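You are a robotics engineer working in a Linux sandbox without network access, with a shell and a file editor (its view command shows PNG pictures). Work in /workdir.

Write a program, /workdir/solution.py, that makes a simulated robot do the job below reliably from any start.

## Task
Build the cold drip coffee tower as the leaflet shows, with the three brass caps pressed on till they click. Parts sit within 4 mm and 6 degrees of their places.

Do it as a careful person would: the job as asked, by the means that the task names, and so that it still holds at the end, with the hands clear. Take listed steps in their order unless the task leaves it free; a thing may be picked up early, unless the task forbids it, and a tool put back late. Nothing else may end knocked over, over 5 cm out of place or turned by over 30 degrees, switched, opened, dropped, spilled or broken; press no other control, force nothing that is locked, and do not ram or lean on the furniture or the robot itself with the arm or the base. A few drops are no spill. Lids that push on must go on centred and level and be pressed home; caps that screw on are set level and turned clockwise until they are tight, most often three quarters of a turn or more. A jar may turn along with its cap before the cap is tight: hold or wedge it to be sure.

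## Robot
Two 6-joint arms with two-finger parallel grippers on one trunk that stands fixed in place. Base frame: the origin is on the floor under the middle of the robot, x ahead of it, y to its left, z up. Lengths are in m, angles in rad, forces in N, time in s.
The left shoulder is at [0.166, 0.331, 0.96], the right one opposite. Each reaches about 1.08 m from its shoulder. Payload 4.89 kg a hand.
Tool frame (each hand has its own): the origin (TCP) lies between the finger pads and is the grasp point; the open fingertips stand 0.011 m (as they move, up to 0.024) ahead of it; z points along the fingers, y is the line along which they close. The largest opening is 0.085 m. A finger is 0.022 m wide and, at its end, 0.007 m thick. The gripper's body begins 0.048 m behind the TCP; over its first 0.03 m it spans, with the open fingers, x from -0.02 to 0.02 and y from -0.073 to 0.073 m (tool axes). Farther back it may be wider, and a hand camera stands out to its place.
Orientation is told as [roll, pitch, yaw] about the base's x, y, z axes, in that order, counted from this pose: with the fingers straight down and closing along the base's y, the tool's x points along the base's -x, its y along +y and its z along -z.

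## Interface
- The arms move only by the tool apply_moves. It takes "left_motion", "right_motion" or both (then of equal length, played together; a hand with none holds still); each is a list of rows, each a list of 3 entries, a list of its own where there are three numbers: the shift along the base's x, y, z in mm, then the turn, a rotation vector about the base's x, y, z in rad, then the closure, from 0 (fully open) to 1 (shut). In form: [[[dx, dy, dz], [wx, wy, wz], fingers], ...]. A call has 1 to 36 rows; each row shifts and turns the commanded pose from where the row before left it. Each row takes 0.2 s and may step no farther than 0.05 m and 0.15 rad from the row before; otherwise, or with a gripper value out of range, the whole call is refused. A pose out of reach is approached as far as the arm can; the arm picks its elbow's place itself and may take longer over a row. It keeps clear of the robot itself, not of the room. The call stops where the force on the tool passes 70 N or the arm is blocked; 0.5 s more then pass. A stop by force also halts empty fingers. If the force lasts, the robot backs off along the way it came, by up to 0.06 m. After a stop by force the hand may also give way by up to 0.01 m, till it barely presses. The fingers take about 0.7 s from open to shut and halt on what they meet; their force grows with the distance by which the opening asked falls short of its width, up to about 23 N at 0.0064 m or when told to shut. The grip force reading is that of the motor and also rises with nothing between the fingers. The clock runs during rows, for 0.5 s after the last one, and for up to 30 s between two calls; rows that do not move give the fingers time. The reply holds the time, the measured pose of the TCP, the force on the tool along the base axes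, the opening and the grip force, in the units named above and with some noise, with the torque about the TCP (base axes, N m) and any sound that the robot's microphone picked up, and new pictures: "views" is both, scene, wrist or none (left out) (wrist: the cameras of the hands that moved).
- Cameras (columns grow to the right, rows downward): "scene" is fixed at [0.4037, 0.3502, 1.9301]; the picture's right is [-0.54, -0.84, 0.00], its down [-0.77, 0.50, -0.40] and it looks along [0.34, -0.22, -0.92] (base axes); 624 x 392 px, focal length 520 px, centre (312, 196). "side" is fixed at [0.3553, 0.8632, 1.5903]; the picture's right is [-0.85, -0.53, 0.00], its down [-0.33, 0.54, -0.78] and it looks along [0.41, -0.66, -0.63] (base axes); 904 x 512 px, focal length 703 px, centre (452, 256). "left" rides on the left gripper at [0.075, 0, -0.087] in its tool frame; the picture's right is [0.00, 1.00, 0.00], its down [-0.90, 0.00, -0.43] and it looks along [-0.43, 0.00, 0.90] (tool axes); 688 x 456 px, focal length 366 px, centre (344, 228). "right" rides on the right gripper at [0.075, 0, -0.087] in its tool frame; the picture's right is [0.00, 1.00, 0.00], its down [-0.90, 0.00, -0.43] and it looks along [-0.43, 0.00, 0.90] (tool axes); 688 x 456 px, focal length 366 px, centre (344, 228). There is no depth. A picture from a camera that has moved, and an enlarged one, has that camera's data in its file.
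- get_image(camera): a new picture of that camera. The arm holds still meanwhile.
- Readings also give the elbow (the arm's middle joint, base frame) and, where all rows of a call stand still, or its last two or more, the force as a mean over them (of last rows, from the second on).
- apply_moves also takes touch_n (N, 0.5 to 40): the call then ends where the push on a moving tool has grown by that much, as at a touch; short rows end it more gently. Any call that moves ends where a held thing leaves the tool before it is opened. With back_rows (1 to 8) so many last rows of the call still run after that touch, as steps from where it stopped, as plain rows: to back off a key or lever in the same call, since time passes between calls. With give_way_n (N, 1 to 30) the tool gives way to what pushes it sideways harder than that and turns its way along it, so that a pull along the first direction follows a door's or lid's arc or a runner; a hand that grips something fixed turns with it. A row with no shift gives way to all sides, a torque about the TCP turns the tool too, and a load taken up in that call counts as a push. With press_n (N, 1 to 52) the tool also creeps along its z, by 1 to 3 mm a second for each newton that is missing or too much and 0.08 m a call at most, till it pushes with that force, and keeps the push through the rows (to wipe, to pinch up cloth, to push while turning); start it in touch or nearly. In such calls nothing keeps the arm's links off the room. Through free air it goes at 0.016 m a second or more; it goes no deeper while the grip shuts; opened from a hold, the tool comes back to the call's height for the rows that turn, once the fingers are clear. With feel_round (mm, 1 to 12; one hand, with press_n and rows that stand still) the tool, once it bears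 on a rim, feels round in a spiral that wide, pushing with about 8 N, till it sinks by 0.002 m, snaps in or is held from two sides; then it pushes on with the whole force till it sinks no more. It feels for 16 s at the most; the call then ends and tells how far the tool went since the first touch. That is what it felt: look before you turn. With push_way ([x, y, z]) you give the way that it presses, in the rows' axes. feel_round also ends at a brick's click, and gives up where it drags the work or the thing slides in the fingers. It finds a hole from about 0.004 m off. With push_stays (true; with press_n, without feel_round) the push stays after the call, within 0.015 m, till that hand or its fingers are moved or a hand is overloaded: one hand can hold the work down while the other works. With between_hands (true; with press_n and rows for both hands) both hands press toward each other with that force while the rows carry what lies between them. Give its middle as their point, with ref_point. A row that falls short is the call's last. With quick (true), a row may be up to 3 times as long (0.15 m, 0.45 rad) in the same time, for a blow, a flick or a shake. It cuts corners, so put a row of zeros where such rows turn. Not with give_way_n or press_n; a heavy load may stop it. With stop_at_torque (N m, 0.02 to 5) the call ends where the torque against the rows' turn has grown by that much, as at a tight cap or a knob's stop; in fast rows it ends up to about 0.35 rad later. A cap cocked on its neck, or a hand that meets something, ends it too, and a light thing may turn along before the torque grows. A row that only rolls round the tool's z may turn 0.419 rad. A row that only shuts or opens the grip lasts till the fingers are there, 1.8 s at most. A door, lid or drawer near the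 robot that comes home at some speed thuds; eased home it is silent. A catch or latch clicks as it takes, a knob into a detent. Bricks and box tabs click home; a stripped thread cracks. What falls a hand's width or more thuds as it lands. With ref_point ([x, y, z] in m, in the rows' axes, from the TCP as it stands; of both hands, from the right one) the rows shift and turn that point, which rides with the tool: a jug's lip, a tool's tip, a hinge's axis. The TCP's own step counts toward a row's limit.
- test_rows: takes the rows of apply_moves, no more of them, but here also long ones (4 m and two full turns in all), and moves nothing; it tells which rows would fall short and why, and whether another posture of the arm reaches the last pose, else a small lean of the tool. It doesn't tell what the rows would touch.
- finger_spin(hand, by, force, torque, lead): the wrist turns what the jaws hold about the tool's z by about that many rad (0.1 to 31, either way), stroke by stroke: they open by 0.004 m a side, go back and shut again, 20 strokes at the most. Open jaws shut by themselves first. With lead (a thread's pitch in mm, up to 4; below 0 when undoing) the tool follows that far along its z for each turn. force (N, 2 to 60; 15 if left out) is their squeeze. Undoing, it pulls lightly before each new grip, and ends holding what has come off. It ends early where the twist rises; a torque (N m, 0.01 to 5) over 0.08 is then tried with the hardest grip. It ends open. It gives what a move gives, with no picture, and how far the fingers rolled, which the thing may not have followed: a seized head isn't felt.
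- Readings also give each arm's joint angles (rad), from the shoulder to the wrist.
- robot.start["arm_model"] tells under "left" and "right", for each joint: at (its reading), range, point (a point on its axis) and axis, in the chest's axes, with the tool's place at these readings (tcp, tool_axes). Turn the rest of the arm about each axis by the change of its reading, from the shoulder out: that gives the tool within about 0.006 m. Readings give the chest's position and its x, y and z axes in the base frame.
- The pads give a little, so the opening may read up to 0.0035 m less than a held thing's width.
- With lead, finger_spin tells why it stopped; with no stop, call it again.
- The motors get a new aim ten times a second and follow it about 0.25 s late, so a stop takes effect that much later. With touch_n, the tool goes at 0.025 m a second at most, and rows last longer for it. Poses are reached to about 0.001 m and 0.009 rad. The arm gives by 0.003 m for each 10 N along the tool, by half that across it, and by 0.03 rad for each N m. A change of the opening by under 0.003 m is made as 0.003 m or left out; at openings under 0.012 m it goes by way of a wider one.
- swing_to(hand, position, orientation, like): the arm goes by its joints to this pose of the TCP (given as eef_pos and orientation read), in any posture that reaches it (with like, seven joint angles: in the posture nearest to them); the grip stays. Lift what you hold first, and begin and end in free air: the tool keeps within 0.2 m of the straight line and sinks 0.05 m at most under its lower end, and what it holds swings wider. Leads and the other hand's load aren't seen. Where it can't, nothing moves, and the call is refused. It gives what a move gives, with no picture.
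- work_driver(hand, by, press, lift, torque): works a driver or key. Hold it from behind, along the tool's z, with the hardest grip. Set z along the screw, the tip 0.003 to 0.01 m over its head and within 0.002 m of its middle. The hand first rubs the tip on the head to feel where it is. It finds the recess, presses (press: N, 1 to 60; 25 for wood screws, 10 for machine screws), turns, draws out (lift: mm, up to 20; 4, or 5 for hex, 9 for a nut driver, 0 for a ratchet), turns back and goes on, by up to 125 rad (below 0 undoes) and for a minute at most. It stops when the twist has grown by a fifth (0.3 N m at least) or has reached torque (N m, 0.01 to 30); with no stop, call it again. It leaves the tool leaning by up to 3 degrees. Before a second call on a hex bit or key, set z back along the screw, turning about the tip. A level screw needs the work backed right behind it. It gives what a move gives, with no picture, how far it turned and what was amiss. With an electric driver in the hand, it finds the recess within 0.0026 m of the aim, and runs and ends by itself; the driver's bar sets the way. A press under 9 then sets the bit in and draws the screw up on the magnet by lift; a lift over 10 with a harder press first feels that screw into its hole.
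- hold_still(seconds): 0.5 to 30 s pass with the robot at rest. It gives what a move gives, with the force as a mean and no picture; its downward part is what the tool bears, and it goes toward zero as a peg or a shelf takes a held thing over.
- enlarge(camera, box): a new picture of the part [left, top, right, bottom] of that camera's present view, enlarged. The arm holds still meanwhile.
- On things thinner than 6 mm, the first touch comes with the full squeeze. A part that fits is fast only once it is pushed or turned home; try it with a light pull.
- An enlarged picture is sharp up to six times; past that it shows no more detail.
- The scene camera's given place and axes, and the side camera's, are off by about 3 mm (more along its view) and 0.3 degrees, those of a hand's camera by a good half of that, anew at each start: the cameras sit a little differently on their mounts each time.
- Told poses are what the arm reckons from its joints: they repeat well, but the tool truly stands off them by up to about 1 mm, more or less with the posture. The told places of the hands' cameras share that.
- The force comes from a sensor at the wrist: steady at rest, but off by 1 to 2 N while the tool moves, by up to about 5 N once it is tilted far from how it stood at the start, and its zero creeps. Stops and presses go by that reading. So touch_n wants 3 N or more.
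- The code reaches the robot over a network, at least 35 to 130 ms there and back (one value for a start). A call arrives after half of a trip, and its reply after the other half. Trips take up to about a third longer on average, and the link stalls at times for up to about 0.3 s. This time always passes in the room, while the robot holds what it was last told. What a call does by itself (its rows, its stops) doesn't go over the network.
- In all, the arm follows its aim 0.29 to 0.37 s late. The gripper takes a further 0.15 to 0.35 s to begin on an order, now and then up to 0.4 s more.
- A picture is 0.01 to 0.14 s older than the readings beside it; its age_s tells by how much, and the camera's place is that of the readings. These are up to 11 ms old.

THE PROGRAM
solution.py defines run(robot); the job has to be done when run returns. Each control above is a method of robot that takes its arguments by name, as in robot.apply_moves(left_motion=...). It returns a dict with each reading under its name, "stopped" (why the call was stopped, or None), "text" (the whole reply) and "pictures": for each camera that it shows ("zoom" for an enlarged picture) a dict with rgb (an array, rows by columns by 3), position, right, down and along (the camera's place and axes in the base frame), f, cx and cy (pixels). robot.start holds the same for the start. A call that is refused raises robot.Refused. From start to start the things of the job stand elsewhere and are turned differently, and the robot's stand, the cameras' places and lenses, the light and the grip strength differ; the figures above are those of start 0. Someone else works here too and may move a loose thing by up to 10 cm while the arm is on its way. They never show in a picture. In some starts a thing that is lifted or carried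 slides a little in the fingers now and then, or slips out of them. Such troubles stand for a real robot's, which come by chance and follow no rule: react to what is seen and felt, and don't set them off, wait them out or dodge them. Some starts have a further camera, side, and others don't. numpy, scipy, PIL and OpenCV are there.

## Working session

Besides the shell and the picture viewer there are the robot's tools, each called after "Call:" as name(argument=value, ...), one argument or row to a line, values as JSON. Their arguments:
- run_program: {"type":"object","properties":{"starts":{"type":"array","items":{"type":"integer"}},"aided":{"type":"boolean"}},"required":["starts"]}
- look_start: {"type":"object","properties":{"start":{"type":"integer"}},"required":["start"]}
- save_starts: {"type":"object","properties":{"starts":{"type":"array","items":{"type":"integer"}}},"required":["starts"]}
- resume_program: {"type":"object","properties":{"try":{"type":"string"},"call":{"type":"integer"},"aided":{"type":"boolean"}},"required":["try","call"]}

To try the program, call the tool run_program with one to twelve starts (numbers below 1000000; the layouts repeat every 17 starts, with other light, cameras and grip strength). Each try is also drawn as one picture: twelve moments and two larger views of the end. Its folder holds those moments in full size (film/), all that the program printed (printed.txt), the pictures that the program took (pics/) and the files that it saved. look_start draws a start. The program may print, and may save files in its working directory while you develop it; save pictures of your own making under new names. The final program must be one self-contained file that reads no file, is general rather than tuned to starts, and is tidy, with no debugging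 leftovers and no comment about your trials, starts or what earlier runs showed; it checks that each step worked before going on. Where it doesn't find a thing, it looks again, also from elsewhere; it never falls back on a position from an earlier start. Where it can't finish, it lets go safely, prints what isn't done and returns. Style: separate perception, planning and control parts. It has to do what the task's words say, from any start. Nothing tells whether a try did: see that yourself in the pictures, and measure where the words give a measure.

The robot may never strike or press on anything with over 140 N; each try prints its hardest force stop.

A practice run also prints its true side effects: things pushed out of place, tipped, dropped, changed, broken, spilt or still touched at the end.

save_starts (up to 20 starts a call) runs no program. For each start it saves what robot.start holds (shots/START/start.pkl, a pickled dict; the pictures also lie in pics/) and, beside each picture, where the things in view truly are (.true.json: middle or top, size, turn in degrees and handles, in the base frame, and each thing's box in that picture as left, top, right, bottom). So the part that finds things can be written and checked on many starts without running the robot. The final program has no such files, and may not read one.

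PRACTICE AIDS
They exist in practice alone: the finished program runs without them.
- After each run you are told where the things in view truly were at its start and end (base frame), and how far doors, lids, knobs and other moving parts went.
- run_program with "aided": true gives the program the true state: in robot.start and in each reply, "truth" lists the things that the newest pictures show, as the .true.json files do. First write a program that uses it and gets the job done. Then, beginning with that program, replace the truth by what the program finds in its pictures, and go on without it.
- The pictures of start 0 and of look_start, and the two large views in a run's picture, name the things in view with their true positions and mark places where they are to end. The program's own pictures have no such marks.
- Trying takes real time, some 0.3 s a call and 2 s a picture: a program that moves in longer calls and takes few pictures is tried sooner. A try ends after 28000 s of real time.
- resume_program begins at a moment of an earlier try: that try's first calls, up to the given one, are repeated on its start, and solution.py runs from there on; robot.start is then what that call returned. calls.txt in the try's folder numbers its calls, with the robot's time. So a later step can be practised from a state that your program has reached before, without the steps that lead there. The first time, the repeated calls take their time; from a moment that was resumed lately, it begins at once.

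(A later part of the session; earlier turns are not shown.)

View /tmp/o.png

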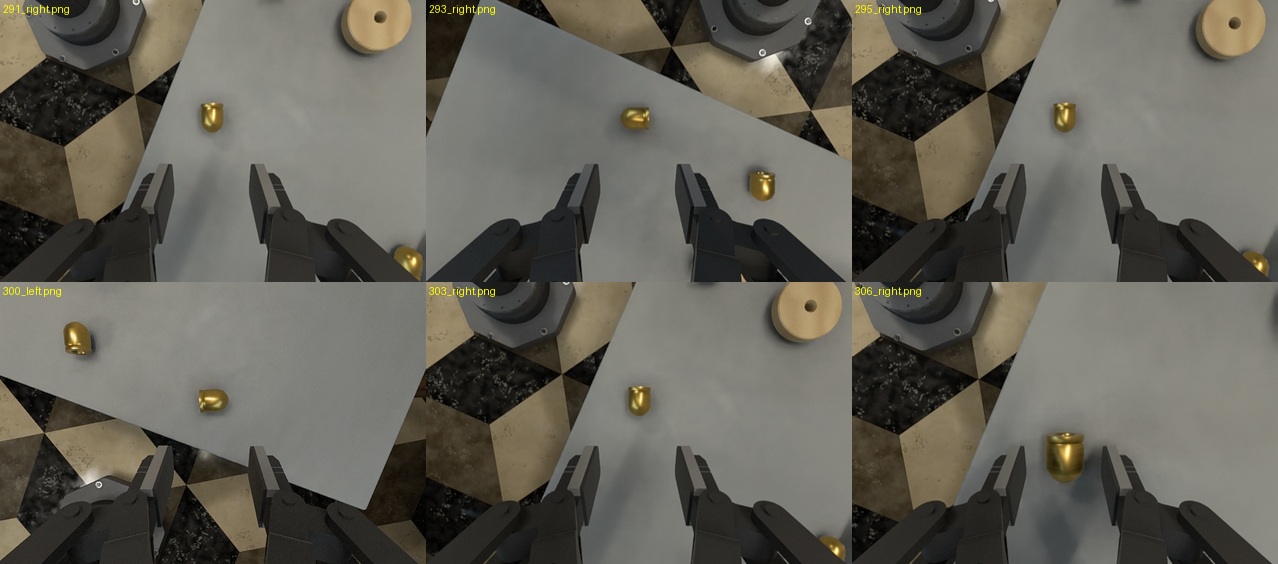

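```bash
cd /workdir && wc -l src/*.py dev/*.py
```

```text
   103 src/a_geometry.py
   363 src/b_shapes.py
   121 src/c_robot_model.py
   274 src/d_perception.py
   241 src/e_finding.py
   418 src/f_planning.py
   142 src/g_control.py
   419 src/h_job.py
     5 dev/build.py
    41 dev/data.py
    68 dev/dbg.py
    18 dev/e1.py
    23 dev/e2.py
    38 dev/e3.py
    22 dev/e4.py
    22 dev/e5.py
     8 dev/ed.py
    49 dev/lib0.py
    15 dev/mont.py
    35 dev/rect.py
    15 dev/rp.py
  2081 dev/sol.py
    12 dev/viz.py
     9 dev/worlds.py
  4542 total
```

```bash
cd /workdir && cat src/a_geometry.py src/b_shapes.py
```

```text
"""Builds the cold drip coffee tower with two arms.

The parts of this file: geometry, the kit's shapes, the world model, perception,
planning, control and the job itself.  Lengths are in metres, tables of shapes
in millimetres, and poses are 4 x 4 matrices in the robot's base frame.
"""
import itertools
from collections import Counter
from dataclasses import dataclass
from functools import cache, cached_property, partial

import cv2
import numpy as np
from scipy import ndimage
from scipy.sparse.csgraph import dijkstra
from scipy.spatial.transform import Rotation

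# ============================================================================
# Geometry
# ============================================================================

MM = 0.001
DEG = np.pi / 180
X, Y, Z = np.eye(3)
HANDS = ("left", "right")


def frame(position=(0, 0, 0), rotation=np.eye(3)):
    pose = np.eye(4)
    pose[:3, :3], pose[:3, 3] = rotation, position
    return pose


def turn(vector):
    """The pose that turns about the origin by a rotation vector."""
    return frame(rotation=Rotation.from_rotvec(vector).as_matrix())


def upright(position, yaw=0.0):
    return frame(position) @ turn(Z * yaw)


def inverse(pose):
    return np.linalg.inv(pose)


def carry(pose, points):
    return np.asarray(points) @ pose[:3, :3].T + pose[:3, 3]


def shifted(pose, shift):
    return frame(shift) @ pose


def twisted(pose, twist, pivot):
    """The pose after a shift twist[:3] and a turn twist[3:] about the pivot."""
    return frame(pivot + twist[:3]) @ turn(twist[3:]) @ frame(-pivot) @ pose


def turn_between(first, second):
    return Rotation.from_matrix(second[:3, :3] @ first[:3, :3].T).as_rotvec()


def blend(first, second, share):
    twist = np.r_[second[:3, 3] - first[:3, 3], turn_between(first, second)]
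    return twisted(first, share * twist, first[:3, 3])


def norm(vectors):
    return np.sqrt(np.sum(np.square(vectors), axis=-1))


def unit(vectors):
    return vectors / np.maximum(norm(vectors), 1e-12)[..., None]


def apart(first, second):
    """The distance between two poses' origins."""
    return norm(first[:3, 3] - second[:3, 3])


def yaw_of(pose):
    return np.arctan2(pose[1, 0], pose[0, 0])


def lean_of(pose):
    return np.arccos(np.clip(pose[2, 2], -1, 1))


def circle(radius, height, count, phase=0.5):
    angles = (np.arange(count) + phase) * 2 * np.pi / count
    return np.c_[radius * np.cos(angles), radius * np.sin(angles), np.full(count, height)]


def grid(*axes):
    return np.stack(np.meshgrid(*axes, indexing="ij"), -1).reshape(-1, len(axes))


def steps(reach, step):
    count = int(round(reach / step))
    return np.arange(-count, count + 1) * step


# ============================================================================
# The kit's shapes
# ============================================================================

def ring_edge(radius, height):
    """Points and tangents along a level circle."""
    points = circle(radius, height, int(np.clip(radius / (0.5 * MM), 10, 48)))
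    return points, unit(np.cross(Z, points))


def line_edge(start, end):
    """Points and tangents along a straight edge."""
    start, end = np.asarray(start, float), np.asarray(end, float)
    count = int(np.clip(norm(end - start) / (2 * MM), 1, 24))
    shares = (np.arange(count)[:, None] + 0.5) / count
    return start + shares * (end - start), np.tile(unit(end - start), (count, 1))


class Lathe:
    """A solid of revolution, given by its closed (radius, height) profile."""

    CELL, BORDER = 0.25 * MM, 8 * MM

    def __init__(self, colour, profile, at=(0, 0, 0), trust=1.0):
        self.profile = np.array(profile, float) * MM
        self.colour, self.at, self.trust = colour, np.array(at) * MM, trust
        (_, low), (wide, high) = self.profile.min(0), self.profile.max(0)
        self.corners = self.at + [[-wide, -wide, low], [wide, wide, high]]
        self.hull = self.at + np.vstack([circle(radius, height, 16, 0) for radius, height in self.profile])
        self.origin = np.array([0, low - self.BORDER])
        self.extent = np.array([wide + self.BORDER, high + self.BORDER]) - self.origin
        columns, rows = np.ceil(self.extent / self.CELL).astype(int) + 1
        solid = np.zeros((rows, columns), np.uint8)
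        cv2.fillPoly(solid, [np.round((self.profile - self.origin) / self.CELL).astype(np.int32)], 1)
        self.field = self.CELL * (ndimage.distance_transform_edt(1 - solid)
                                  - np.maximum(ndimage.distance_transform_edt(solid) - 1, 0))

    def samples(self, pose):
        """Points inside the posed solid, on a few heights."""
        hull, chance, samples = carry(pose, self.hull), np.random.default_rng(0), []
        low, high = hull.min(0), hull.max(0)
        count = int(np.clip((high - low)[2] / (10 * MM), 1, 5))
        wanted = int(np.clip(norm((high - low)[:2]) / (3 * MM), 8, 32) / count ** 0.5)
        for height in low[2] + (np.arange(count) + 0.5) / count * (high - low)[2]:
            points = np.c_[chance.uniform(low[:2], high[:2], (1500, 2)), np.full(1500, height)]
            samples.append(points[self.distance(carry(inverse(pose), points)) < 0.3 * MM][:wanted])
        return np.vstack(samples)

    def skin(self):
        """Points spread over the surface."""
        rings = []
        for start, end in zip(self.profile, np.roll(self.profile, -1, 0)):
            for radius, height in np.linspace(start, end, int(norm(end - start) / (14 * MM)) + 1, endpoint=False):
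                rings.append(circle(radius, height, int(np.clip(radius / (2.5 * MM), 4, 12))))
        return self.at + np.vstack(rings)

    def distance(self, points):
        points = points - self.at
        plane = np.stack([np.hypot(points[:, 0], points[:, 1]), points[:, 2]], -1) - self.origin
        inside = np.clip(plane, 0, self.extent)
        cell = np.round(inside / self.CELL).astype(int)
        return self.field[cell[:, 1], cell[:, 0]] + norm(plane - inside)

    def edges(self, eye):
        """The creases, and the sides' outlines as seen from the eye."""
        eye = eye - self.at
        away, bearing = max(np.hypot(eye[0], eye[1]), 1e-6), np.arctan2(eye[1], eye[0])
        runs = unit(np.roll(self.profile, -1, 0) - self.profile)
        for k, ((r0, z0), (r1, z1)) in enumerate(zip(self.profile, np.roll(self.profile, -1, 0))):
            if r0 > 0 and runs[k] @ runs[k - 1] < np.cos(33 * DEG):
                yield ring_edge(r0, z0)
            if runs[k, 1] > 0.05 and r0 + r1 > 0:
                cosine = (r0 + runs[k, 0] / runs[k, 1] * (eye[2] - z0)) / away
                if abs(cosine) < 1:
                    for angle in (bearing - np.arccos(cosine), bearing + np.arccos(cosine)):
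                        out = np.array([np.cos(angle), np.sin(angle), 0])
                        yield line_edge(r0 * out + z0 * Z, r1 * out + z1 * Z)


class Block:
    """A box that stands on the point `at`, with upright (x, y, radius) holes."""

    def __init__(self, colour, size, at=(0, 0, 0), holes=(), trust=1.0):
        self.half = np.array(size) * MM / 2
        self.at = np.array(at) * MM + self.half[2] * Z
        self.holes = np.array(holes, float).reshape(-1, 3) * MM
        self.colour, self.trust = colour, trust
        self.corners = self.at + [-self.half, self.half]
        self.hull = grid(*self.corners.T)

    def border(self, outward):
        """Points in the top face's plane, so far outside its edge."""
        shares = grid(np.linspace(-1, 1, 7), np.linspace(-1, 1, 7), [1])
        return self.at + shares[np.abs(shares[:, :2]).max(1) == 1] * (self.half + [outward, outward, 0])

    def samples(self, pose):
        """Points on the posed top face."""
        points = np.vstack([self.border(-6 * MM), self.border(-20 * MM)])
        return carry(pose, points[self.distance(points) < 0.3 * MM])

    def skin(self):
        """Points spread over the top and the bottom."""
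        points = self.at + self.half * grid(np.linspace(-1, 1, 11), np.linspace(-1, 1, 11), [-1, 1])
        return np.vstack([points[self.distance(points) < 0.3 * MM]]
                         + [self.at + circle(radius, -self.half[2], 6) + [x, y, 0] for x, y, radius in self.holes])

    def distance(self, points):
        points = points - self.at
        over = np.abs(points) - self.half
        distance = norm(np.maximum(over, 0)) + np.minimum(over.max(1), 0)
        for x, y, radius in self.holes:
            within = radius - np.hypot(points[:, 0] - x, points[:, 1] - y)
            distance = np.where((within > 0) & (distance > 0), np.hypot(within, distance),
                                np.maximum(distance, within))
        return distance

    def edges(self, eye):
        square = np.array([[1, 1, 1], [-1, 1, 1], [-1, -1, 1], [1, -1, 1]]) * self.half
        for start, end in zip(square, np.roll(square, 1, 0)):
            yield line_edge(start, end)
            yield line_edge(start * [1, 1, -1], end * [1, 1, -1])
        for x, y, radius in self.holes:
            points, tangents = ring_edge(radius, self.half[2])
            yield points + [x, y, 0], tangents


class Shape:
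    """A union of solids in the frame of a thing, whose origin is its foot."""

    def __init__(self, *solids):
        self.solids = solids
        corners = np.vstack([solid.corners for solid in solids])
        self.low, self.high = corners.min(0), corners.max(0)
        self.hull, self.box = np.vstack([solid.hull for solid in solids]), grid(*zip(self.low, self.high))
        self.middle, self.radius = (self.low + self.high) / 2, norm(self.high - self.low) / 2

    @cached_property
    def skin(self):
        return np.vstack([solid.skin() for solid in self.solids])

    def distance(self, points, within, opaque=False):
        """Signed distances of the points, cut off at `within`."""
        distance = np.full(len(points), float(within))
        for solid in self.solids:
            if not (opaque and solid.colour == "glass"):
                near = np.all((points > solid.corners[0] - within) & (points < solid.corners[1] + within), 1)
                distance[near] = np.minimum(distance[near], solid.distance(points[near]))
        return distance

    def outline(self, eye):
        """Points, tangents, outward directions and weights of the edges that a camera at the eye may see."""
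        edges = [(points + solid.at, tangents, unit(points * [1, 1, 0]), np.full(len(points), solid.trust))
                 for solid in self.solids if solid.trust for points, tangents in solid.edges(eye)]
        return [np.concatenate(column) for column in zip(*edges)]


def pin(length, chamfer, at):
    return Lathe("brass", [(0, 0), (5, 0), (5, length - chamfer), (5 - chamfer, length), (0, length)], at)


def post(colour, length):
    body = [(0, 17), (6, 17), (6, 0), (11.5, 0), (11.5, 20), (10.3, 23), (11.5, 26), (11.5, length - 26),
            (10.3, length - 23), (11.5, length - 20), (11.5, length), (0, length)]
    return Shape(Lathe(colour, body), pin(27, 2, (0, 0, length)))


def band(colour, inner, outer, low, high, at=(0, 0, 0)):
    return Lathe(colour, [(inner, low), (outer, low), (outer, high), (inner, high)], at)


def glass(profile):
    return Lathe("glass", profile, trust=0.35)


PINS = [(-70, -66), (70, -66), (0, 73)]
RACK_SLOTS = {"globe": (0, 115, 32), "chamber": (0, 15, 21), "funnel": (0, -70, 48), "needle": (0, -135, 6)}
POST_SLOTS = [(x, y, 10) for x in (-60, 0, 60) for y in (-30, 30)]
STAND_HEIGHT = 25

SHAPES = {
    "base": Shape(Block("walnut", (196, 196, 20), trust=0.25), band("brass", 38, 42, 20, 24),
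                  *[pin(15, 1.5, (x, y, 20)) for x, y in PINS]),
    "plate": Shape(Block("walnut", (180, 180, 12), holes=[(0, 0, 28.7)] + [(x, y, 6) for x, y in PINS])),
    "long post": post("walnut", 135),
    "short post": post("beech", 105),
    "carafe": Shape(glass([(0, 0), (34, 0), (36, 2), (36, 36), (26.3, 64), (26.3, 82), (23.7, 82),
                           (23.7, 64), (33.4, 36), (33.4, 3), (0, 3)]), band("black", 26, 27, 66, 77)),
    "funnel": Shape(Lathe("steel", [(3, 0), (5, 0), (6, 8), (22.5, 20), (22.5, 26), (28, 26), (28, 40), (24, 40),
                                    (24, 28), (20, 27), (20, 21), (3, 9)])),
    "chamber": Shape(glass([(2.5, 0), (4.5, 0), (6, 9), (27.5, 21), (27.5, 80), (25, 80), (25, 22), (2.5, 10)]),
                     band("brass", 27.5, 34, 45, 50)),
    "sieve": Shape(Lathe("black", [(0, 0), (22, 0), (23.6, 5), (23.6, 50), (28, 50), (28, 62), (22, 62), (22, 4),
                                   (0, 4)])),
    "spreader": Shape(Lathe("white", [(0, 0), (18.5, 0), (20.3, 2), (20.3, 7), (27, 7), (27, 10), (7, 10), (8, 23),
                                      (6, 25), (0, 25)])),
    "cap": Shape(Lathe("brass", [(0, 17), (6.2, 17), (6.2, 0), (11, 0), (11, 3), (10.2, 4.2), (11, 6), (11, 18),
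                                 (8.8, 23.5), (3.5, 27.5), (0, 28)])),
    "globe": Shape(glass([(3, 0), (5, 0), (6, 9), (27, 21), (27, 40), (42.5, 57), (46, 75), (41, 93), (26.8, 109),
                          (26.8, 122), (24.5, 122), (24.5, 108), (39, 92), (44, 75), (40.5, 58), (25, 41),
                          (25, 22), (3, 10)]), band("brass", 27, 34, 34, 39)),
    "stopper": Shape(Lathe("beech", [(4, 0), (21.5, 0), (23.6, 2.5), (23.6, 7), (29, 7), (29, 18), (28, 19),
                                     (5.8, 19), (4, 16)])),
    "needle": Shape(Lathe("brass", [(0, 0), (1.5, 0), (3, 5), (3, 100), (10, 100), (10, 114), (8, 116), (0, 116)])),
    "glass rack": Shape(Block("white", (90, 330, 10), (0, 0, 56),
                              holes=[(0, 115, 28.5), (0, 15, 28.5), (0, -70, 20), (0, -135, 4)]),
                        Block(None, (90, 10, 56), (0, -160, 0), trust=0.3),
                        Block(None, (90, 10, 56), (0, 160, 0), trust=0.3),
                        band(None, 4, 10, 66, 106, (0, -135, 0))),
    "post rack": Shape(Block("white", (170, 110, 10)), *[Lathe(None, [(0, 0), (5, 0), (5, 15), (0, 15)], slot, 0)
                                                         for slot in POST_SLOTS]),
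    "stand": Shape(*[Block("white", (210, 12, STAND_HEIGHT), (0, y, 0)) for y in (-45, 45)]),
    "leaflet": Shape(Block("white", (297, 420, 4))),
}


# For the things that aren't round: the turn about the upright after which they look much the same.
YAW_PERIODS = {"base": np.pi / 2, "plate": np.pi / 2, "glass rack": np.pi, "post rack": np.pi, "stand": np.pi,
               "leaflet": 2 * np.pi}


@cache
def rest_pose(kind, lean=0):
    """The pose of a thing that rests on a level at this lean (degrees), with its middle over the origin."""
    pose, shape = turn(Y * lean * DEG), SHAPES[kind]
    return shifted(pose, -carry(pose, shape.hull)[:, 2].min() * Z - carry(pose, shape.middle) * [1, 1, 0])


@cache
def rest_leans(kind):
    """The leans at which a thing may come to rest on a level after a fall."""
    if kind in YAW_PERIODS:
        return [0]
    shape, leans, found = SHAPES[kind], np.arange(181), []
    for share in (0.5, 0.4, 0.6, 0.3, 0.7):
        heights = np.array([carry(rest_pose(kind, lean), share * shape.high * Z)[2] for lean in leans])
        for lean in leans[heights == ndimage.minimum_filter1d(heights, 7)]:
            if all(abs(lean - other) > 7 for other in found):
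                found.append(int(lean))
    return sorted(found, key=lambda lean: abs(lean - 85))


@dataclass(eq=False)
class Thing:
    kind: str
    pose: np.ndarray
    placed: bool = False

    @property
    def shape(self):
        return SHAPES[self.kind]

    @property
    def position(self):
        return self.pose[:3, 3]

    @property
    def middle(self):
        return carry(self.pose, self.shape.middle)

    def moved(self, motion):
        return Thing(self.kind, motion @ self.pose)


def distance_to(things, points, within, opaque=False):
    """The signed distance of each point from the nearest thing, cut off at `within`."""
    distance, (x, y, z) = np.full(len(points), float(within)), points.T.copy()
    for thing in things:
        box = carry(thing.pose, thing.shape.box)
        low, high = box.min(0) - within, box.max(0) + within
        near = np.flatnonzero((z < high[2]) & (y > low[1]) & (y < high[1]) & (x > low[0]) & (x < high[0]))
        if len(near):
            local = (points[near] - thing.position) @ thing.pose[:3, :3]
            distance[near] = np.minimum(distance[near], thing.shape.distance(local, within, opaque))
    return distance


TABLE_HEIGHT, TABLE_EDGE = 0.74, 0.6
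# What is to be found, in the order in which one thing's pixels are best told from the next one's.
KIT = {"base": 1, "plate": 2, "leaflet": 1, "glass rack": 1, "short post": 3, "long post": 3, "globe": 1,
       "funnel": 1, "needle": 1, "sieve": 1, "chamber": 1, "carafe": 1, "stopper": 1, "spreader": 1, "cap": 3}
FIXTURES = ("leaflet", "glass rack", "post rack", "stand")


class World:
    """The things on the table as far as they are known, and for the lost kinds the poses they were last thought in."""

    def __init__(self, things=()):
        self.things, self.lost = list(things), {}

    def all(self, kind, placed=None):
        return [thing for thing in self.things if thing.kind == kind and placed in (None, thing.placed)]

    def without(self, *things):
        return [thing for thing in self.things if thing not in things]

    def missing(self):
        return {kind: count - len(self.all(kind)) for kind, count in KIT.items() if len(self.all(kind)) < count}

    def lose(self, thing, *other_poses):
        self.things.remove(thing)
        self.lost.setdefault(thing.kind, []).extend([thing.pose, *other_poses])

    def free_slots(self, kind):
        """The empty places in racks and on stands that are made for this kind of thing."""
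        if kind == "plate":
            slots = [stand.pose @ frame(Z * STAND_HEIGHT * MM) for stand in self.all("stand")]
        elif kind.endswith("post"):
            slots = [rack.pose @ frame(np.array(slot) * MM) for rack in self.all("post rack") for slot in POST_SLOTS]
        elif kind in RACK_SLOTS:
            slots = [rack.pose @ frame(np.array(RACK_SLOTS[kind]) * MM) for rack in self.all("glass rack")]
        else:
            slots = []
        taken = [thing.position for thing in self.things if thing.kind not in FIXTURES]
        return [slot for slot in slots if all(norm(position - slot[:3, 3]) > 20 * MM for position in taken)]

    def add(self, thing):
        """Adds a thing, and the stand or rack that it shows the place of."""
        self.things.append(thing)
        on_stand = abs(thing.position[2] - TABLE_HEIGHT - STAND_HEIGHT * MM) < 5 * MM
        if thing.kind == "plate" and on_stand and len(self.all("stand")) < KIT["plate"]:
            self.things.append(Thing("stand", upright(np.r_[thing.position[:2], TABLE_HEIGHT], yaw_of(thing.pose) + np.pi / 2)))
        posts = self.all("long post") + self.all("short post")
        if len(posts) == len(POST_SLOTS) and not self.all("post rack"):
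            places = np.array([post.position[:2] for post in posts])
            lengthwise = np.linalg.svd(places - places.mean(0))[2][0]
            self.things.append(Thing("post rack", upright(np.r_[places.mean(0), TABLE_HEIGHT], np.arctan2(*lengthwise[::-1]))))


@dataclass(frozen=True)
class Step:
    """A step of the leaflet: a kind of part, what bears it, its foot's place on that (mm) and how deep it goes in."""
    name: str
    kind: str
    bearers: tuple
    seat: tuple
    depth: float

    def target(self, built):
        """The part's pose in the tower, from the parts built in so far."""
        feet = np.array([carry(built[name].pose, np.array(self.seat) * MM) for name in self.bearers])
        if len(feet) == 1:
            return upright(feet[0])
        holes = np.array(PINS) * MM @ [1, 1j]
        yaw = np.angle(np.vdot(holes - holes.mean(), feet[:, :2] @ [1, 1j]))
        return upright(feet.mean(0), yaw) @ frame((-holes.mean().real, -holes.mean().imag, 0))


def leaflet_steps(base):
    """The leaflet's steps in their order; of three like parts the farthest goes first."""
    corners = sorted(range(3), key=lambda k: -carry(base.pose, np.r_[PINS[k], 0] * MM)[0])
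    return [Step("carafe", "carafe", ("base",), (0, 0, 20), 4),
            Step("funnel", "funnel", ("carafe",), (0, 0, 56), 26),
            *[Step(f"long post {k}", "long post", ("base",), (*PINS[k], 20), 15) for k in corners],
            Step("lower plate", "plate", tuple(f"long post {k}" for k in range(3)), (0, 0, 135), 27),
            Step("chamber", "chamber", ("lower plate",), (0, 0, -33), 45),
            Step("sieve", "sieve", ("chamber",), (0, 0, 30), 50),
            Step("spreader", "spreader", ("sieve",), (0, 0, 55), 7),
            *[Step(f"short post {k}", "short post", (f"long post {k}",), (0, 0, 147), 15) for k in corners],
            Step("upper plate", "plate", tuple(f"short post {k}" for k in range(3)), (0, 0, 105), 27),
            *[Step(f"cap {k}", "cap", (f"short post {k}",), (0, 0, 117), 15) for k in corners],
            Step("globe", "globe", ("upper plate",), (0, 0, -22), 34),
            Step("stopper", "stopper", ("globe",), (0, 0, 115), 7),
            Step("needle", "needle", ("stopper",), (0, 0, -81), 100)]
```

```bash
cd /workdir && cat src/c_robot_model.py src/d_perception.py
```

```text
# ============================================================================
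# The robot's shape and kinematics
# ============================================================================

FULL_OPENING = 0.0852
FINGERS_DOWN = np.diag([-1.0, 1.0, -1.0])
CAMERA_PITCH = 25.49 * DEG
# The hand camera in the tool frame; its axes are the picture's right, its down and the view.
CAMERA_MOUNT = frame((0.075, 0, -0.087), np.array([
    [0, -np.cos(CAMERA_PITCH), -np.sin(CAMERA_PITCH)], [1, 0, 0],
    [0, -np.sin(CAMERA_PITCH), np.cos(CAMERA_PITCH)]]))


def fingertip(opening):
    """How far the fingertips stand ahead of the TCP."""
    return np.sqrt(0.05715 ** 2 - (opening / 2 - 0.0055) ** 2) - 0.0325


@cache
def hand_balls(opening):
    """Balls (x, y, z, radius) that fill the hand, in the tool frame; the pads' come first."""
    half, tip = opening / 2 / MM, fingertip(opening) / MM
    pads = [(x, half + 3.7, tip - back, 3.7) for x in (-7.3, -2.4, 2.4, 7.3) for back in (3.7, 9, 15, 22, 29, 35)]
    pads += [(x, half + y, tip - 0.5, 0.5) for x in (-10.5, 10.5) for y in (0.5, 6.5)]
    links = [(x, half + 9, tip - back, 5) for x in (-3.5, 3.5) for back in (10, 18, 26, 34)]
    elbow = np.array([np.interp(half, (0, 12, 28, 43), (56, 59, 63, 64)),
                      np.interp(half, (0, 12, 28, 43), (-64, -69, -78, -87))])
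    knuckle, heel = np.array([half + 25, tip - 49]), np.array([half + 8, tip - 44])
    for x in (-8, 8):
        links += [(x, *(knuckle + share * (elbow - knuckle)), 7.5) for share in np.linspace(0, 1, 5)]
        links += [(x, *(heel + knuckle) / 2, 7.5)]
        links += [(1.5 * x, *(heel + share * ([13, -78] - heel)), 7.5) for share in np.linspace(0, 0.75, 4)]
    body = [(x, y, -59, 11) for x in (-9, 9) for y in (-13, 0, 13)]
    body += [(0, y, -80, 21) for y in (-24, 0, 24)] + [(0, y, -82, 13) for y in (-48, 48)]
    body += [(x, y, -112, 15) for x, y, _ in circle(25, 0, 8)]
    body += [(0, 0, z, 42) for z in (-140, -170, -200, -230, -255, -274)]
    body += [(x, y, z, 10) for x in (-36, -46) for y in (-7, 7) for z in (-90, -102, -114)]
    body += [(79, 0, -100, 23), (58, 0, -112, 11), (45, 0, -119, 11)]
    mirrored = [[(x, side * y, z, r) for side in (1, -1) for x, y, z, r in balls] for balls in (pads, links)]
    return np.array(mirrored[0] + mirrored[1] + body) * MM


PAD_BALLS = 56


def placed_balls(poses, balls):
    """The balls at each of the poses: an array of poses by balls by (x, y, z, radius)."""
    centres = balls[..., :3] @ poses[:, :3, :3].transpose(0, 2, 1) + poses[:, None, :3, 3]
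    return np.concatenate([centres, np.broadcast_to(balls[..., 3:], centres.shape[:2] + (1,))], -1)


@dataclass(frozen=True)
class Arm:
    """One arm in one posture of its wrist.  The left arm is the mirror image of the right one."""
    hand: str
    flipped: bool = False

    SHOULDER = np.array([0.06, -0.42, 0.96])
    UPPER_ARM, FOREARM, ASIDE, WRIST, HAND = 0.425, 0.392, 0.134, 0.1, 0.242
    LIMITS = np.array([(-2.9, 2.9), (-1.6, 1.9), (0.2, 2.75), (-1.1, 4.7), (-2.85, 2.85), (-2.98, 2.98)]).T

    @property
    def mirror(self):
        return np.diag([1, 1 if self.hand == "right" else -1, 1, 1.0])

    @staticmethod
    def plane(swing):
        """The level directions along and across the arm."""
        along = np.stack([np.cos(swing), np.sin(swing), 0 * swing], -1)
        return along, np.cross(Z, along)

    def joints(self, poses):
        """The six joint angles for each tool pose; NaN where it is out of reach."""
        poses, sign = self.mirror @ poses @ self.mirror, -1 if self.flipped else 1
        side, pointing = poses[:, :3, 0], poses[:, :3, 2]
        wrist = poses[:, :3, 3] - self.HAND * pointing - self.SHOULDER
        with np.errstate(invalid="ignore"):
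            swing = np.arctan2(wrist[:, 1], wrist[:, 0]) - np.arcsin(self.ASIDE / norm(wrist[:, :2]))
            along, across = self.plane(swing)
            slope = np.arctan2(np.sum(pointing * along, 1), pointing[:, 2]) % (2 * np.pi) - sign * np.pi / 2
            link = np.sin(slope)[:, None] * along + np.cos(slope)[:, None] * Z
            out, up = np.sum((wrist - self.WRIST * link) * along, 1), (wrist - self.WRIST * link)[:, 2]
            bend = (out ** 2 + up ** 2 - self.UPPER_ARM ** 2 - self.FOREARM ** 2) / (2 * self.UPPER_ARM * self.FOREARM)
            elbow = np.arccos(bend)
            lift = np.arctan2(out, up) - np.arctan2(self.FOREARM * np.sin(elbow), self.UPPER_ARM + self.FOREARM * bend)
            roll = np.arctan2(np.sum(side * np.cross(link, pointing), 1), -np.sum(side * link, 1))
            joints = np.c_[swing, lift, elbow, lift + elbow + np.pi / 2 - slope,
                           sign * np.arccos(np.sum(pointing * across, 1)), roll]
        allowed = np.all((joints > self.LIMITS[0]) & (joints < self.LIMITS[1]), 1) & (np.abs(joints[:, 4]) > 0.3)
        return np.where(allowed[:, None], joints, np.nan)

    def chain(self, joints):
        """The directions of the upper arm, the forearm, the wrist's link and across the arm."""
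        along, across = self.plane(joints[:, 0])
        lift, elbow, pitch = joints[:, 1:4].T
        slopes = lift, lift + elbow, lift + elbow + np.pi / 2 - pitch
        return *(np.sin(slope)[:, None] * along + np.cos(slope)[:, None] * Z for slope in slopes), across

    def poses(self, joints):
        upper, fore, link, across = self.chain(joints)
        yaw, roll = joints[:, 4:5], joints[:, 5:6]
        pointing = np.cos(yaw) * across + np.sin(yaw) * np.cross(across, link)
        side = np.sin(roll) * np.cross(link, pointing) - np.cos(roll) * link
        poses = np.tile(np.eye(4), (len(joints), 1, 1))
        poses[:, :3] = np.stack([side, np.cross(pointing, side), pointing,
                                 self.SHOULDER + self.UPPER_ARM * upper + self.FOREARM * fore + self.ASIDE * across
                                 + self.WRIST * link + self.HAND * pointing], -1)
        return self.mirror @ poses @ self.mirror

    def balls(self, joints):
        """Balls that fill the arm's links, for each set of joint angles; the wrist's come last."""
        shares = [(s, 0, 0, 0.138, 0.062) for s in np.linspace(0.2, 1, 6)] + [(1, 0, 0, 0.06, 0.062)]
        shares += [(1, s, 0, 0.007, 0.06 if s < 0.1 else 0.044) for s in np.linspace(0, 1, 10)]
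        shares += [(1, 1, 0, aside, 0.044) for aside in (-0.015, 0.05, 0.09)]
        shares += [(1, 1, s, self.ASIDE, 0.044) for s in (-0.15, 0.25, 0.65, 1)]
        shares = np.array(shares) * [self.UPPER_ARM, self.FOREARM, self.WRIST, 1, 1]
        centres = self.SHOULDER + np.einsum("bk,knj->nbj", shares[:, :4], self.chain(joints))
        radii = np.broadcast_to(shares[:, 4:], centres.shape[:2] + (1,))
        return np.concatenate([centres @ self.mirror[:3, :3], radii], -1)


# ============================================================================
# Perception
# ============================================================================

# The limits of each colour in (brightness, red over green, green over blue), against the table's grey.
COLOURS = {
    "grey": [(-0.7, 0.25), (-0.06, 0.06), (-0.06, 0.06)],
    "white": [(0.17, 2), (-0.03, 0.09), (-0.05, 0.09)],
    "black": [(-4, -0.55), (-0.12, 0.08), (-0.15, 0.08)],
    "steel": [(-1.6, -0.1), (-0.1, 0.07), (-0.15, 0.07)],
    "glass": [(-0.8, 0.6), (-0.25, -0.045), (-0.1, 0.1)],
    "walnut": [(-1.7, 0.1), (0.16, 0.5), (0.0, 0.29)],
    "beech": [(-0.9, 0.5), (0.1, 0.25), (0.2, 0.44)],
    "brass": [(-1.6, 1), (0.02, 0.45), (0.4, 2)],
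}
COLOUR_BLUR = (0.1, 0.03, 0.05)


def in_sight(eye, points, things):
    """Which points have nothing opaque between them and the eye."""
    marks, rays = np.r_[1:8, 8:60:2.5, 60:300:5] * MM, eye - points
    probes = points[:, None] + unit(rays)[:, None] * np.minimum(marks, norm(rays)[:, None])[..., None]
    inside = distance_to(things, probes.reshape(-1, 3), 1 * MM, opaque=True) < -0.3 * MM
    return ~inside.reshape(-1, len(marks)).any(1)


class View:
    """A picture and the camera that took it."""

    def __init__(self, picture, camera, blockers=np.zeros((0, 4)), grey=None):
        self.picture, self.rgb = picture, np.asarray(picture["rgb"])
        self.focal, self.centre = picture["f"], np.array([picture["cx"], picture["cy"]])
        self.size = np.array(self.rgb.shape[1::-1])
        self.camera, self.eye, self.blockers, self.grey = camera, camera[:3, 3], blockers, grey
        self.gradients, self.shares = {}, {}

    def taken_from(self, camera, blockers):
        """The same picture, with the camera and the robot thought to be elsewhere."""
        return View(self.picture, camera, blockers, self.grey)

    def tints(self):
        red, green, blue = cv2.split(np.log(cv2.GaussianBlur(self.rgb.astype(np.float32), (0, 0), 0.7) + 8))
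        return np.dstack([(red + green + blue) / 3, red - green, green - blue])

    def share(self, colour):
        """For each pixel, how well it fits the colour, from 0 to 1."""
        if colour not in self.shares:
            tints, (low, high) = self.tints() - np.float32(self.grey), np.float32(COLOURS[colour]).T
            depth = np.minimum(tints - low, high - tints) / np.float32(COLOUR_BLUR)
            self.shares[colour] = np.clip(0.5 + depth.min(2), 0, 1).astype(np.float16)
        return self.shares[colour]

    def at(self, image, points):
        columns, rows = self.project(points)[0].astype(int).T
        return image[rows, columns].astype(float)

    def uncovered(self, things):
        """A mask of the pixels that show neither the robot nor one of the things."""
        mask = np.ones(self.rgb.shape[:2], np.uint8)
        for pixel, depth, radius in zip(*self.project(self.blockers[:, :3]), self.blockers[:, 3]):
            if depth > radius + 15 * MM:
                cv2.circle(mask, tuple(map(int, pixel)), int(self.focal * (1.15 * radius + 1.5 * MM) / depth), 0, -1)
        for thing in things:
            for solid in thing.shape.solids:
                pixels, depth = self.project(carry(thing.pose, solid.hull))
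                if depth.min() > 20 * MM:
                    hull = cv2.convexHull(pixels.astype(np.int32))
                    cv2.fillConvexPoly(mask, hull, 0)
                    cv2.polylines(mask, [hull], True, 0, 4)
        return mask

    def project(self, points):
        """Pixels (from the picture's corner) and depths of points."""
        local = (points - self.eye) @ self.camera[:3, :3]
        depth = np.maximum(local[..., 2], 1e-3)
        return self.centre + self.focal * local[..., :2] / depth[..., None], depth

    def pixel_size(self, point):
        return self.project(point)[1] / self.focal

    def frames(self, pixels, border=3):
        return np.all((pixels > border) & (pixels < self.size - border), -1)

    def pixel_motion(self, points, motions):
        """How the pixels of points move with their motions (points by motions by 3)."""
        pixels, depth = self.project(points)
        local = motions @ self.camera[:3, :3]
        sideways = local[..., :2] - ((pixels - self.centre) / self.focal)[:, None] * local[..., 2:]
        return sideways * (self.focal / depth)[:, None, None]

    def behind_robot(self, points):
        rays, centres = points - self.eye, self.blockers[:, :3] - self.eye
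        along = unit(rays) @ centres.T
        hit = np.sum(centres ** 2, 1) - along ** 2 < (self.blockers[:, 3] + 1.5 * MM) ** 2
        return np.any(hit & (along > 0) & (along < norm(rays)[:, None]), 1)

    def sees(self, points, things):
        """Which points lie in the picture with nothing opaque before them."""
        seen = self.frames(self.project(points)[0]) & ~self.behind_robot(points)
        seen[seen] = in_sight(self.eye, points[seen], things)
        return seen

    def contrast(self, pixels, normals, detail):
        """Squared contrast across and along edges through the pixels, at a scale of `detail` pixels."""
        shrink = 2 ** max(int(np.log2(max(detail, 1))), 0)
        if shrink not in self.gradients:
            image = cv2.resize(self.rgb.astype(np.float32), None, fx=1 / shrink, fy=1 / shrink,
                               interpolation=cv2.INTER_AREA)
            image = np.log(cv2.GaussianBlur(image, (0, 0), 0.8) + 30)
            grey = image.mean(2, keepdims=True)
            image = np.concatenate([grey, 1.2 * cv2.GaussianBlur(image - grey, (0, 0), 0.6)], 2)
            dx, dy = (cv2.Scharr(image, -1, *order, scale=1 / 32) for order in ((1, 0), (0, 1)))
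            self.gradients[shrink] = np.dstack([(dx * dx).sum(2), (dx * dy).sum(2), (dy * dy).sum(2)])
        where = (pixels / shrink - 0.5).astype(np.float32)
        xx, xy, yy = np.moveaxis(cv2.remap(self.gradients[shrink], where, None, cv2.INTER_LINEAR), -1, 0)
        nx, ny = normals[:, :1], normals[:, 1:]
        across = xx * nx * nx + 2 * xy * nx * ny + yy * ny * ny
        return across, xx + yy - across


FAINT_EDGE = 0.022


@dataclass
class Freedom:
    """How a pose may be wrong: twists of one standard deviation about a pivot."""
    twists: np.ndarray
    pivot: np.ndarray

    @classmethod
    def about(cls, pose, shifts, turns=(0, 0, 0)):
        """Shifts (mm) along and turns (degrees) about the axes of a pose."""
        axes, none = pose[:3, :3].T, np.zeros((3, 3))
        twists = np.block([[axes * np.c_[shifts] * MM, none], [none, axes * np.c_[turns] * DEG]])
        return cls(twists[norm(twists) > 0], pose[:3, 3].copy())

    @classmethod
    def level(cls, pivot, across, up, swing=0.0, lean=0.0):
        """Shifts across and up (mm), a swing about the upright and a lean (degrees)."""
        sizes = np.r_[across * MM, across * MM, up * MM, lean * DEG, lean * DEG, swing * DEG]
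        twists = np.diag(sizes)[[0, 1, 5, 2, 3, 4]]
        return cls(twists[norm(twists) > 0], np.array(pivot))

    def motions(self, points):
        return self.twists[:, :3] + np.cross(self.twists[:, 3:], (points - self.pivot)[:, None])

    def apply(self, pose, amounts):
        return twisted(pose, amounts @ self.twists, self.pivot)


@dataclass
class Fit:
    """A motion that brings some things onto their picture, and the share of their edges that bear it out."""
    motion: np.ndarray
    support: float = 0.0
    seen: float = 0.0


class EdgeFitter:
    """Finds the common motion that lays some things' edges on the edges in some views.

    `swell` is by how much the things may seem wider or narrower than they are, without that telling their distance.
    """

    def __init__(self, parts, views, others=(), swell=0.3 * MM):
        self.parts, self.views, self.others, self.swell = parts, views, list(others), swell

    def edges(self, motion):
        """For each view, the edge points that it sees after the motion, with their directions and weights."""
        moved, result = [part.moved(motion) for part in self.parts], []
        for view in self.views:
            outlines = []
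            for part, there in zip(self.parts, moved):
                points, tangents, outward, weights = part.shape.outline(carry(inverse(there.pose), view.eye))
                directions = np.stack([tangents, outward], 1) @ there.pose[:3, :3].T
                outlines.append((carry(part.pose, points), directions, weights))
            points, directions, weights = (np.concatenate(column) for column in zip(*outlines))
            seen = view.sees(carry(motion, points), self.others + moved)
            if seen.sum() >= 8:
                result.append((view, points[seen], directions[seen], weights[seen]))
        return result

    @staticmethod
    def in_picture(view, points, directions):
        along = unit(view.pixel_motion(points, directions[:, :1])[:, 0])
        return *view.project(points), along[:, ::-1] * [1, -1]

    def search(self, start, freedom, amounts, detail):
        """The row of amounts at which the edges lie best."""
        scores, total = np.zeros(len(amounts)), 1e-9
        for view, points, directions, weights in self.edges(start):
            points = carry(start, points)
            pixels, depth, normals = self.in_picture(view, points, directions)
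            moved = pixels[:, None] + amounts @ view.pixel_motion(points, freedom.motions(points))
            across, along = view.contrast(moved, normals, detail * view.focal / np.median(depth))
            scores += weights @ (np.maximum(across - 3 * along, 0) / (across + along + (2 * FAINT_EDGE) ** 2))
            total += weights.sum()
        return amounts[np.argmax(scores / total - 0.004 * np.sum(amounts ** 2, 1))]

    def measure(self, view, points, directions, reach):
        """The offsets (m) from model edges to the picture's nearest edges, and how clear those are."""
        pixels, depth, normals = self.in_picture(view, points, directions)
        scale = view.focal / np.median(depth)
        detail = max(reach * scale / 4, 1.0)
        spread = max(reach * scale, 2.0)
        offsets = np.linspace(-1.5, 1.5, 19) * spread
        across, along = view.contrast(pixels[:, None] + normals[:, None] * offsets[:, None], normals, detail)
        strength = np.sqrt(np.maximum(across, 0))
        clear = np.maximum(across - 2 * along, 0) / (across + along + FAINT_EDGE ** 2)
        peak = (strength[:, 1:-1] >= strength[:, :-2]) & (strength[:, 1:-1] > strength[:, 2:])
        merit = peak * (clear * strength ** 0.25)[:, 1:-1] * np.exp(-(offsets[1:-1] / spread) ** 2)
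        rows, best = np.arange(len(points)), merit.argmax(1) + 1
        before, top, after = (strength[rows, best + k] for k in (-1, 0, 1))
        fine = np.clip(0.5 * (after - before) / np.maximum(2 * top - before - after, 1e-9), -1, 1)
        offset = (offsets[best] + fine * (offsets[1] - offsets[0])) * depth / view.focal
        return normals * (depth / view.focal)[:, None], offset, clear[rows, best] * peak.any(1), spread / scale

    def refine(self, start, freedom, amounts, reaches):
        fit, amounts = Fit(freedom.apply(start, amounts)), np.r_[amounts, 0]
        for reach in reaches:
            edges = self.edges(fit.motion)
            for _ in range(3):
                matrix, pull, found, total = np.eye(len(amounts)), -amounts, 0.0, 0.0
                for view, points, directions, weights in edges:
                    points, swell = carry(fit.motion, points), self.swell * directions[:, 1:]
                    normals, offset, clear, spread = self.measure(view, points + amounts[-1] * swell[:, 0], directions, reach)
                    motions = np.concatenate([freedom.motions(points), swell], 1)
                    slopes = np.einsum("nkj,nj->nk", view.pixel_motion(points, motions), normals)
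                    near = 1 / (1 + (2.5 * offset / spread) ** 2)
                    noise = np.hypot(0.15 * MM, spread / 4) ** 2 * max(len(points) / 12, 1)
                    weighted = slopes.T * (weights * clear * near / noise)
                    matrix, pull = matrix + weighted @ slopes, pull + weighted @ offset
                    found += weights @ (np.minimum(clear / 0.4, 1) * (np.abs(offset) < 0.6 * spread))
                    total += weights.sum()
                amounts = amounts + np.linalg.solve(matrix, pull)
                fit = Fit(freedom.apply(start, amounts[:-1]), found / max(total, 1), total)
        return fit

    def fit(self, freedom, searched=2, step=1.0 * MM, start=np.eye(4)):
        """Searches along the first few twists in steps of this size, then refines all of them."""
        lever = np.r_[1, 1, 1, [0.7 * max(part.shape.radius for part in self.parts)] * 3]
        ranges = [steps(2.5, min(step / size, 2.5)) if k < searched else [0.0]
                  for k, size in enumerate(norm(freedom.twists * lever))]
        amounts = self.search(start, freedom, grid(*ranges), step)
        return self.refine(start, freedom, amounts, [1.5 * step, 0.9 * MM, 0.5 * MM])


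class PadEdges:
    """The straight edges of the open finger pads, as the hand's camera sees them."""

    LINES = [((11.5, 43.7, -25), (11.5, 43.7, 5)), ((11.5, 48.8, -25), (11.5, 48.8, 5)),
             ((-10.5, 42.6, -20), (-10.5, 42.6, 5)), ((-5.5, 42.6, 11), (6.5, 42.6, 11)),
             ((11.5, 44, 7.2), (11.5, 48.4, 7.2)), ((11.5, 44, -26.4), (11.5, 48.4, -26.4))]
    at, colour, trust = np.zeros(3), "glass", 1.0
    hull = corners = np.array([[-11, -50, -27], [11, 50, 11]]) * MM

    def edges(self, eye):
        for (start, end), side in itertools.product(self.LINES, (1, -1)):
            start, end = (np.array(point) * [1, side, 1] * MM for point in (start, end))
            for share in (0, 1 / 3, 2 / 3):
                yield line_edge(start + share * (end - start), start + (share + 1 / 3) * (end - start))


SHAPES["pads"] = Shape(PadEdges())


def calibrate_mount(views):
    """Where a hand's camera truly sits in the tool frame, from its views of the open fingers."""
    views = [View(view.picture, CAMERA_MOUNT) for view in views]
    freedom = Freedom.about(CAMERA_MOUNT, (2, 2, 2.5), (0.15, 0.15, 0.15))
    fit = EdgeFitter([Thing("pads", np.eye(4))], views, swell=0).fit(freedom, searched=3, step=0.6 * MM)
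    return inverse(fit.motion) @ CAMERA_MOUNT if fit.support > 0.4 else CAMERA_MOUNT
```

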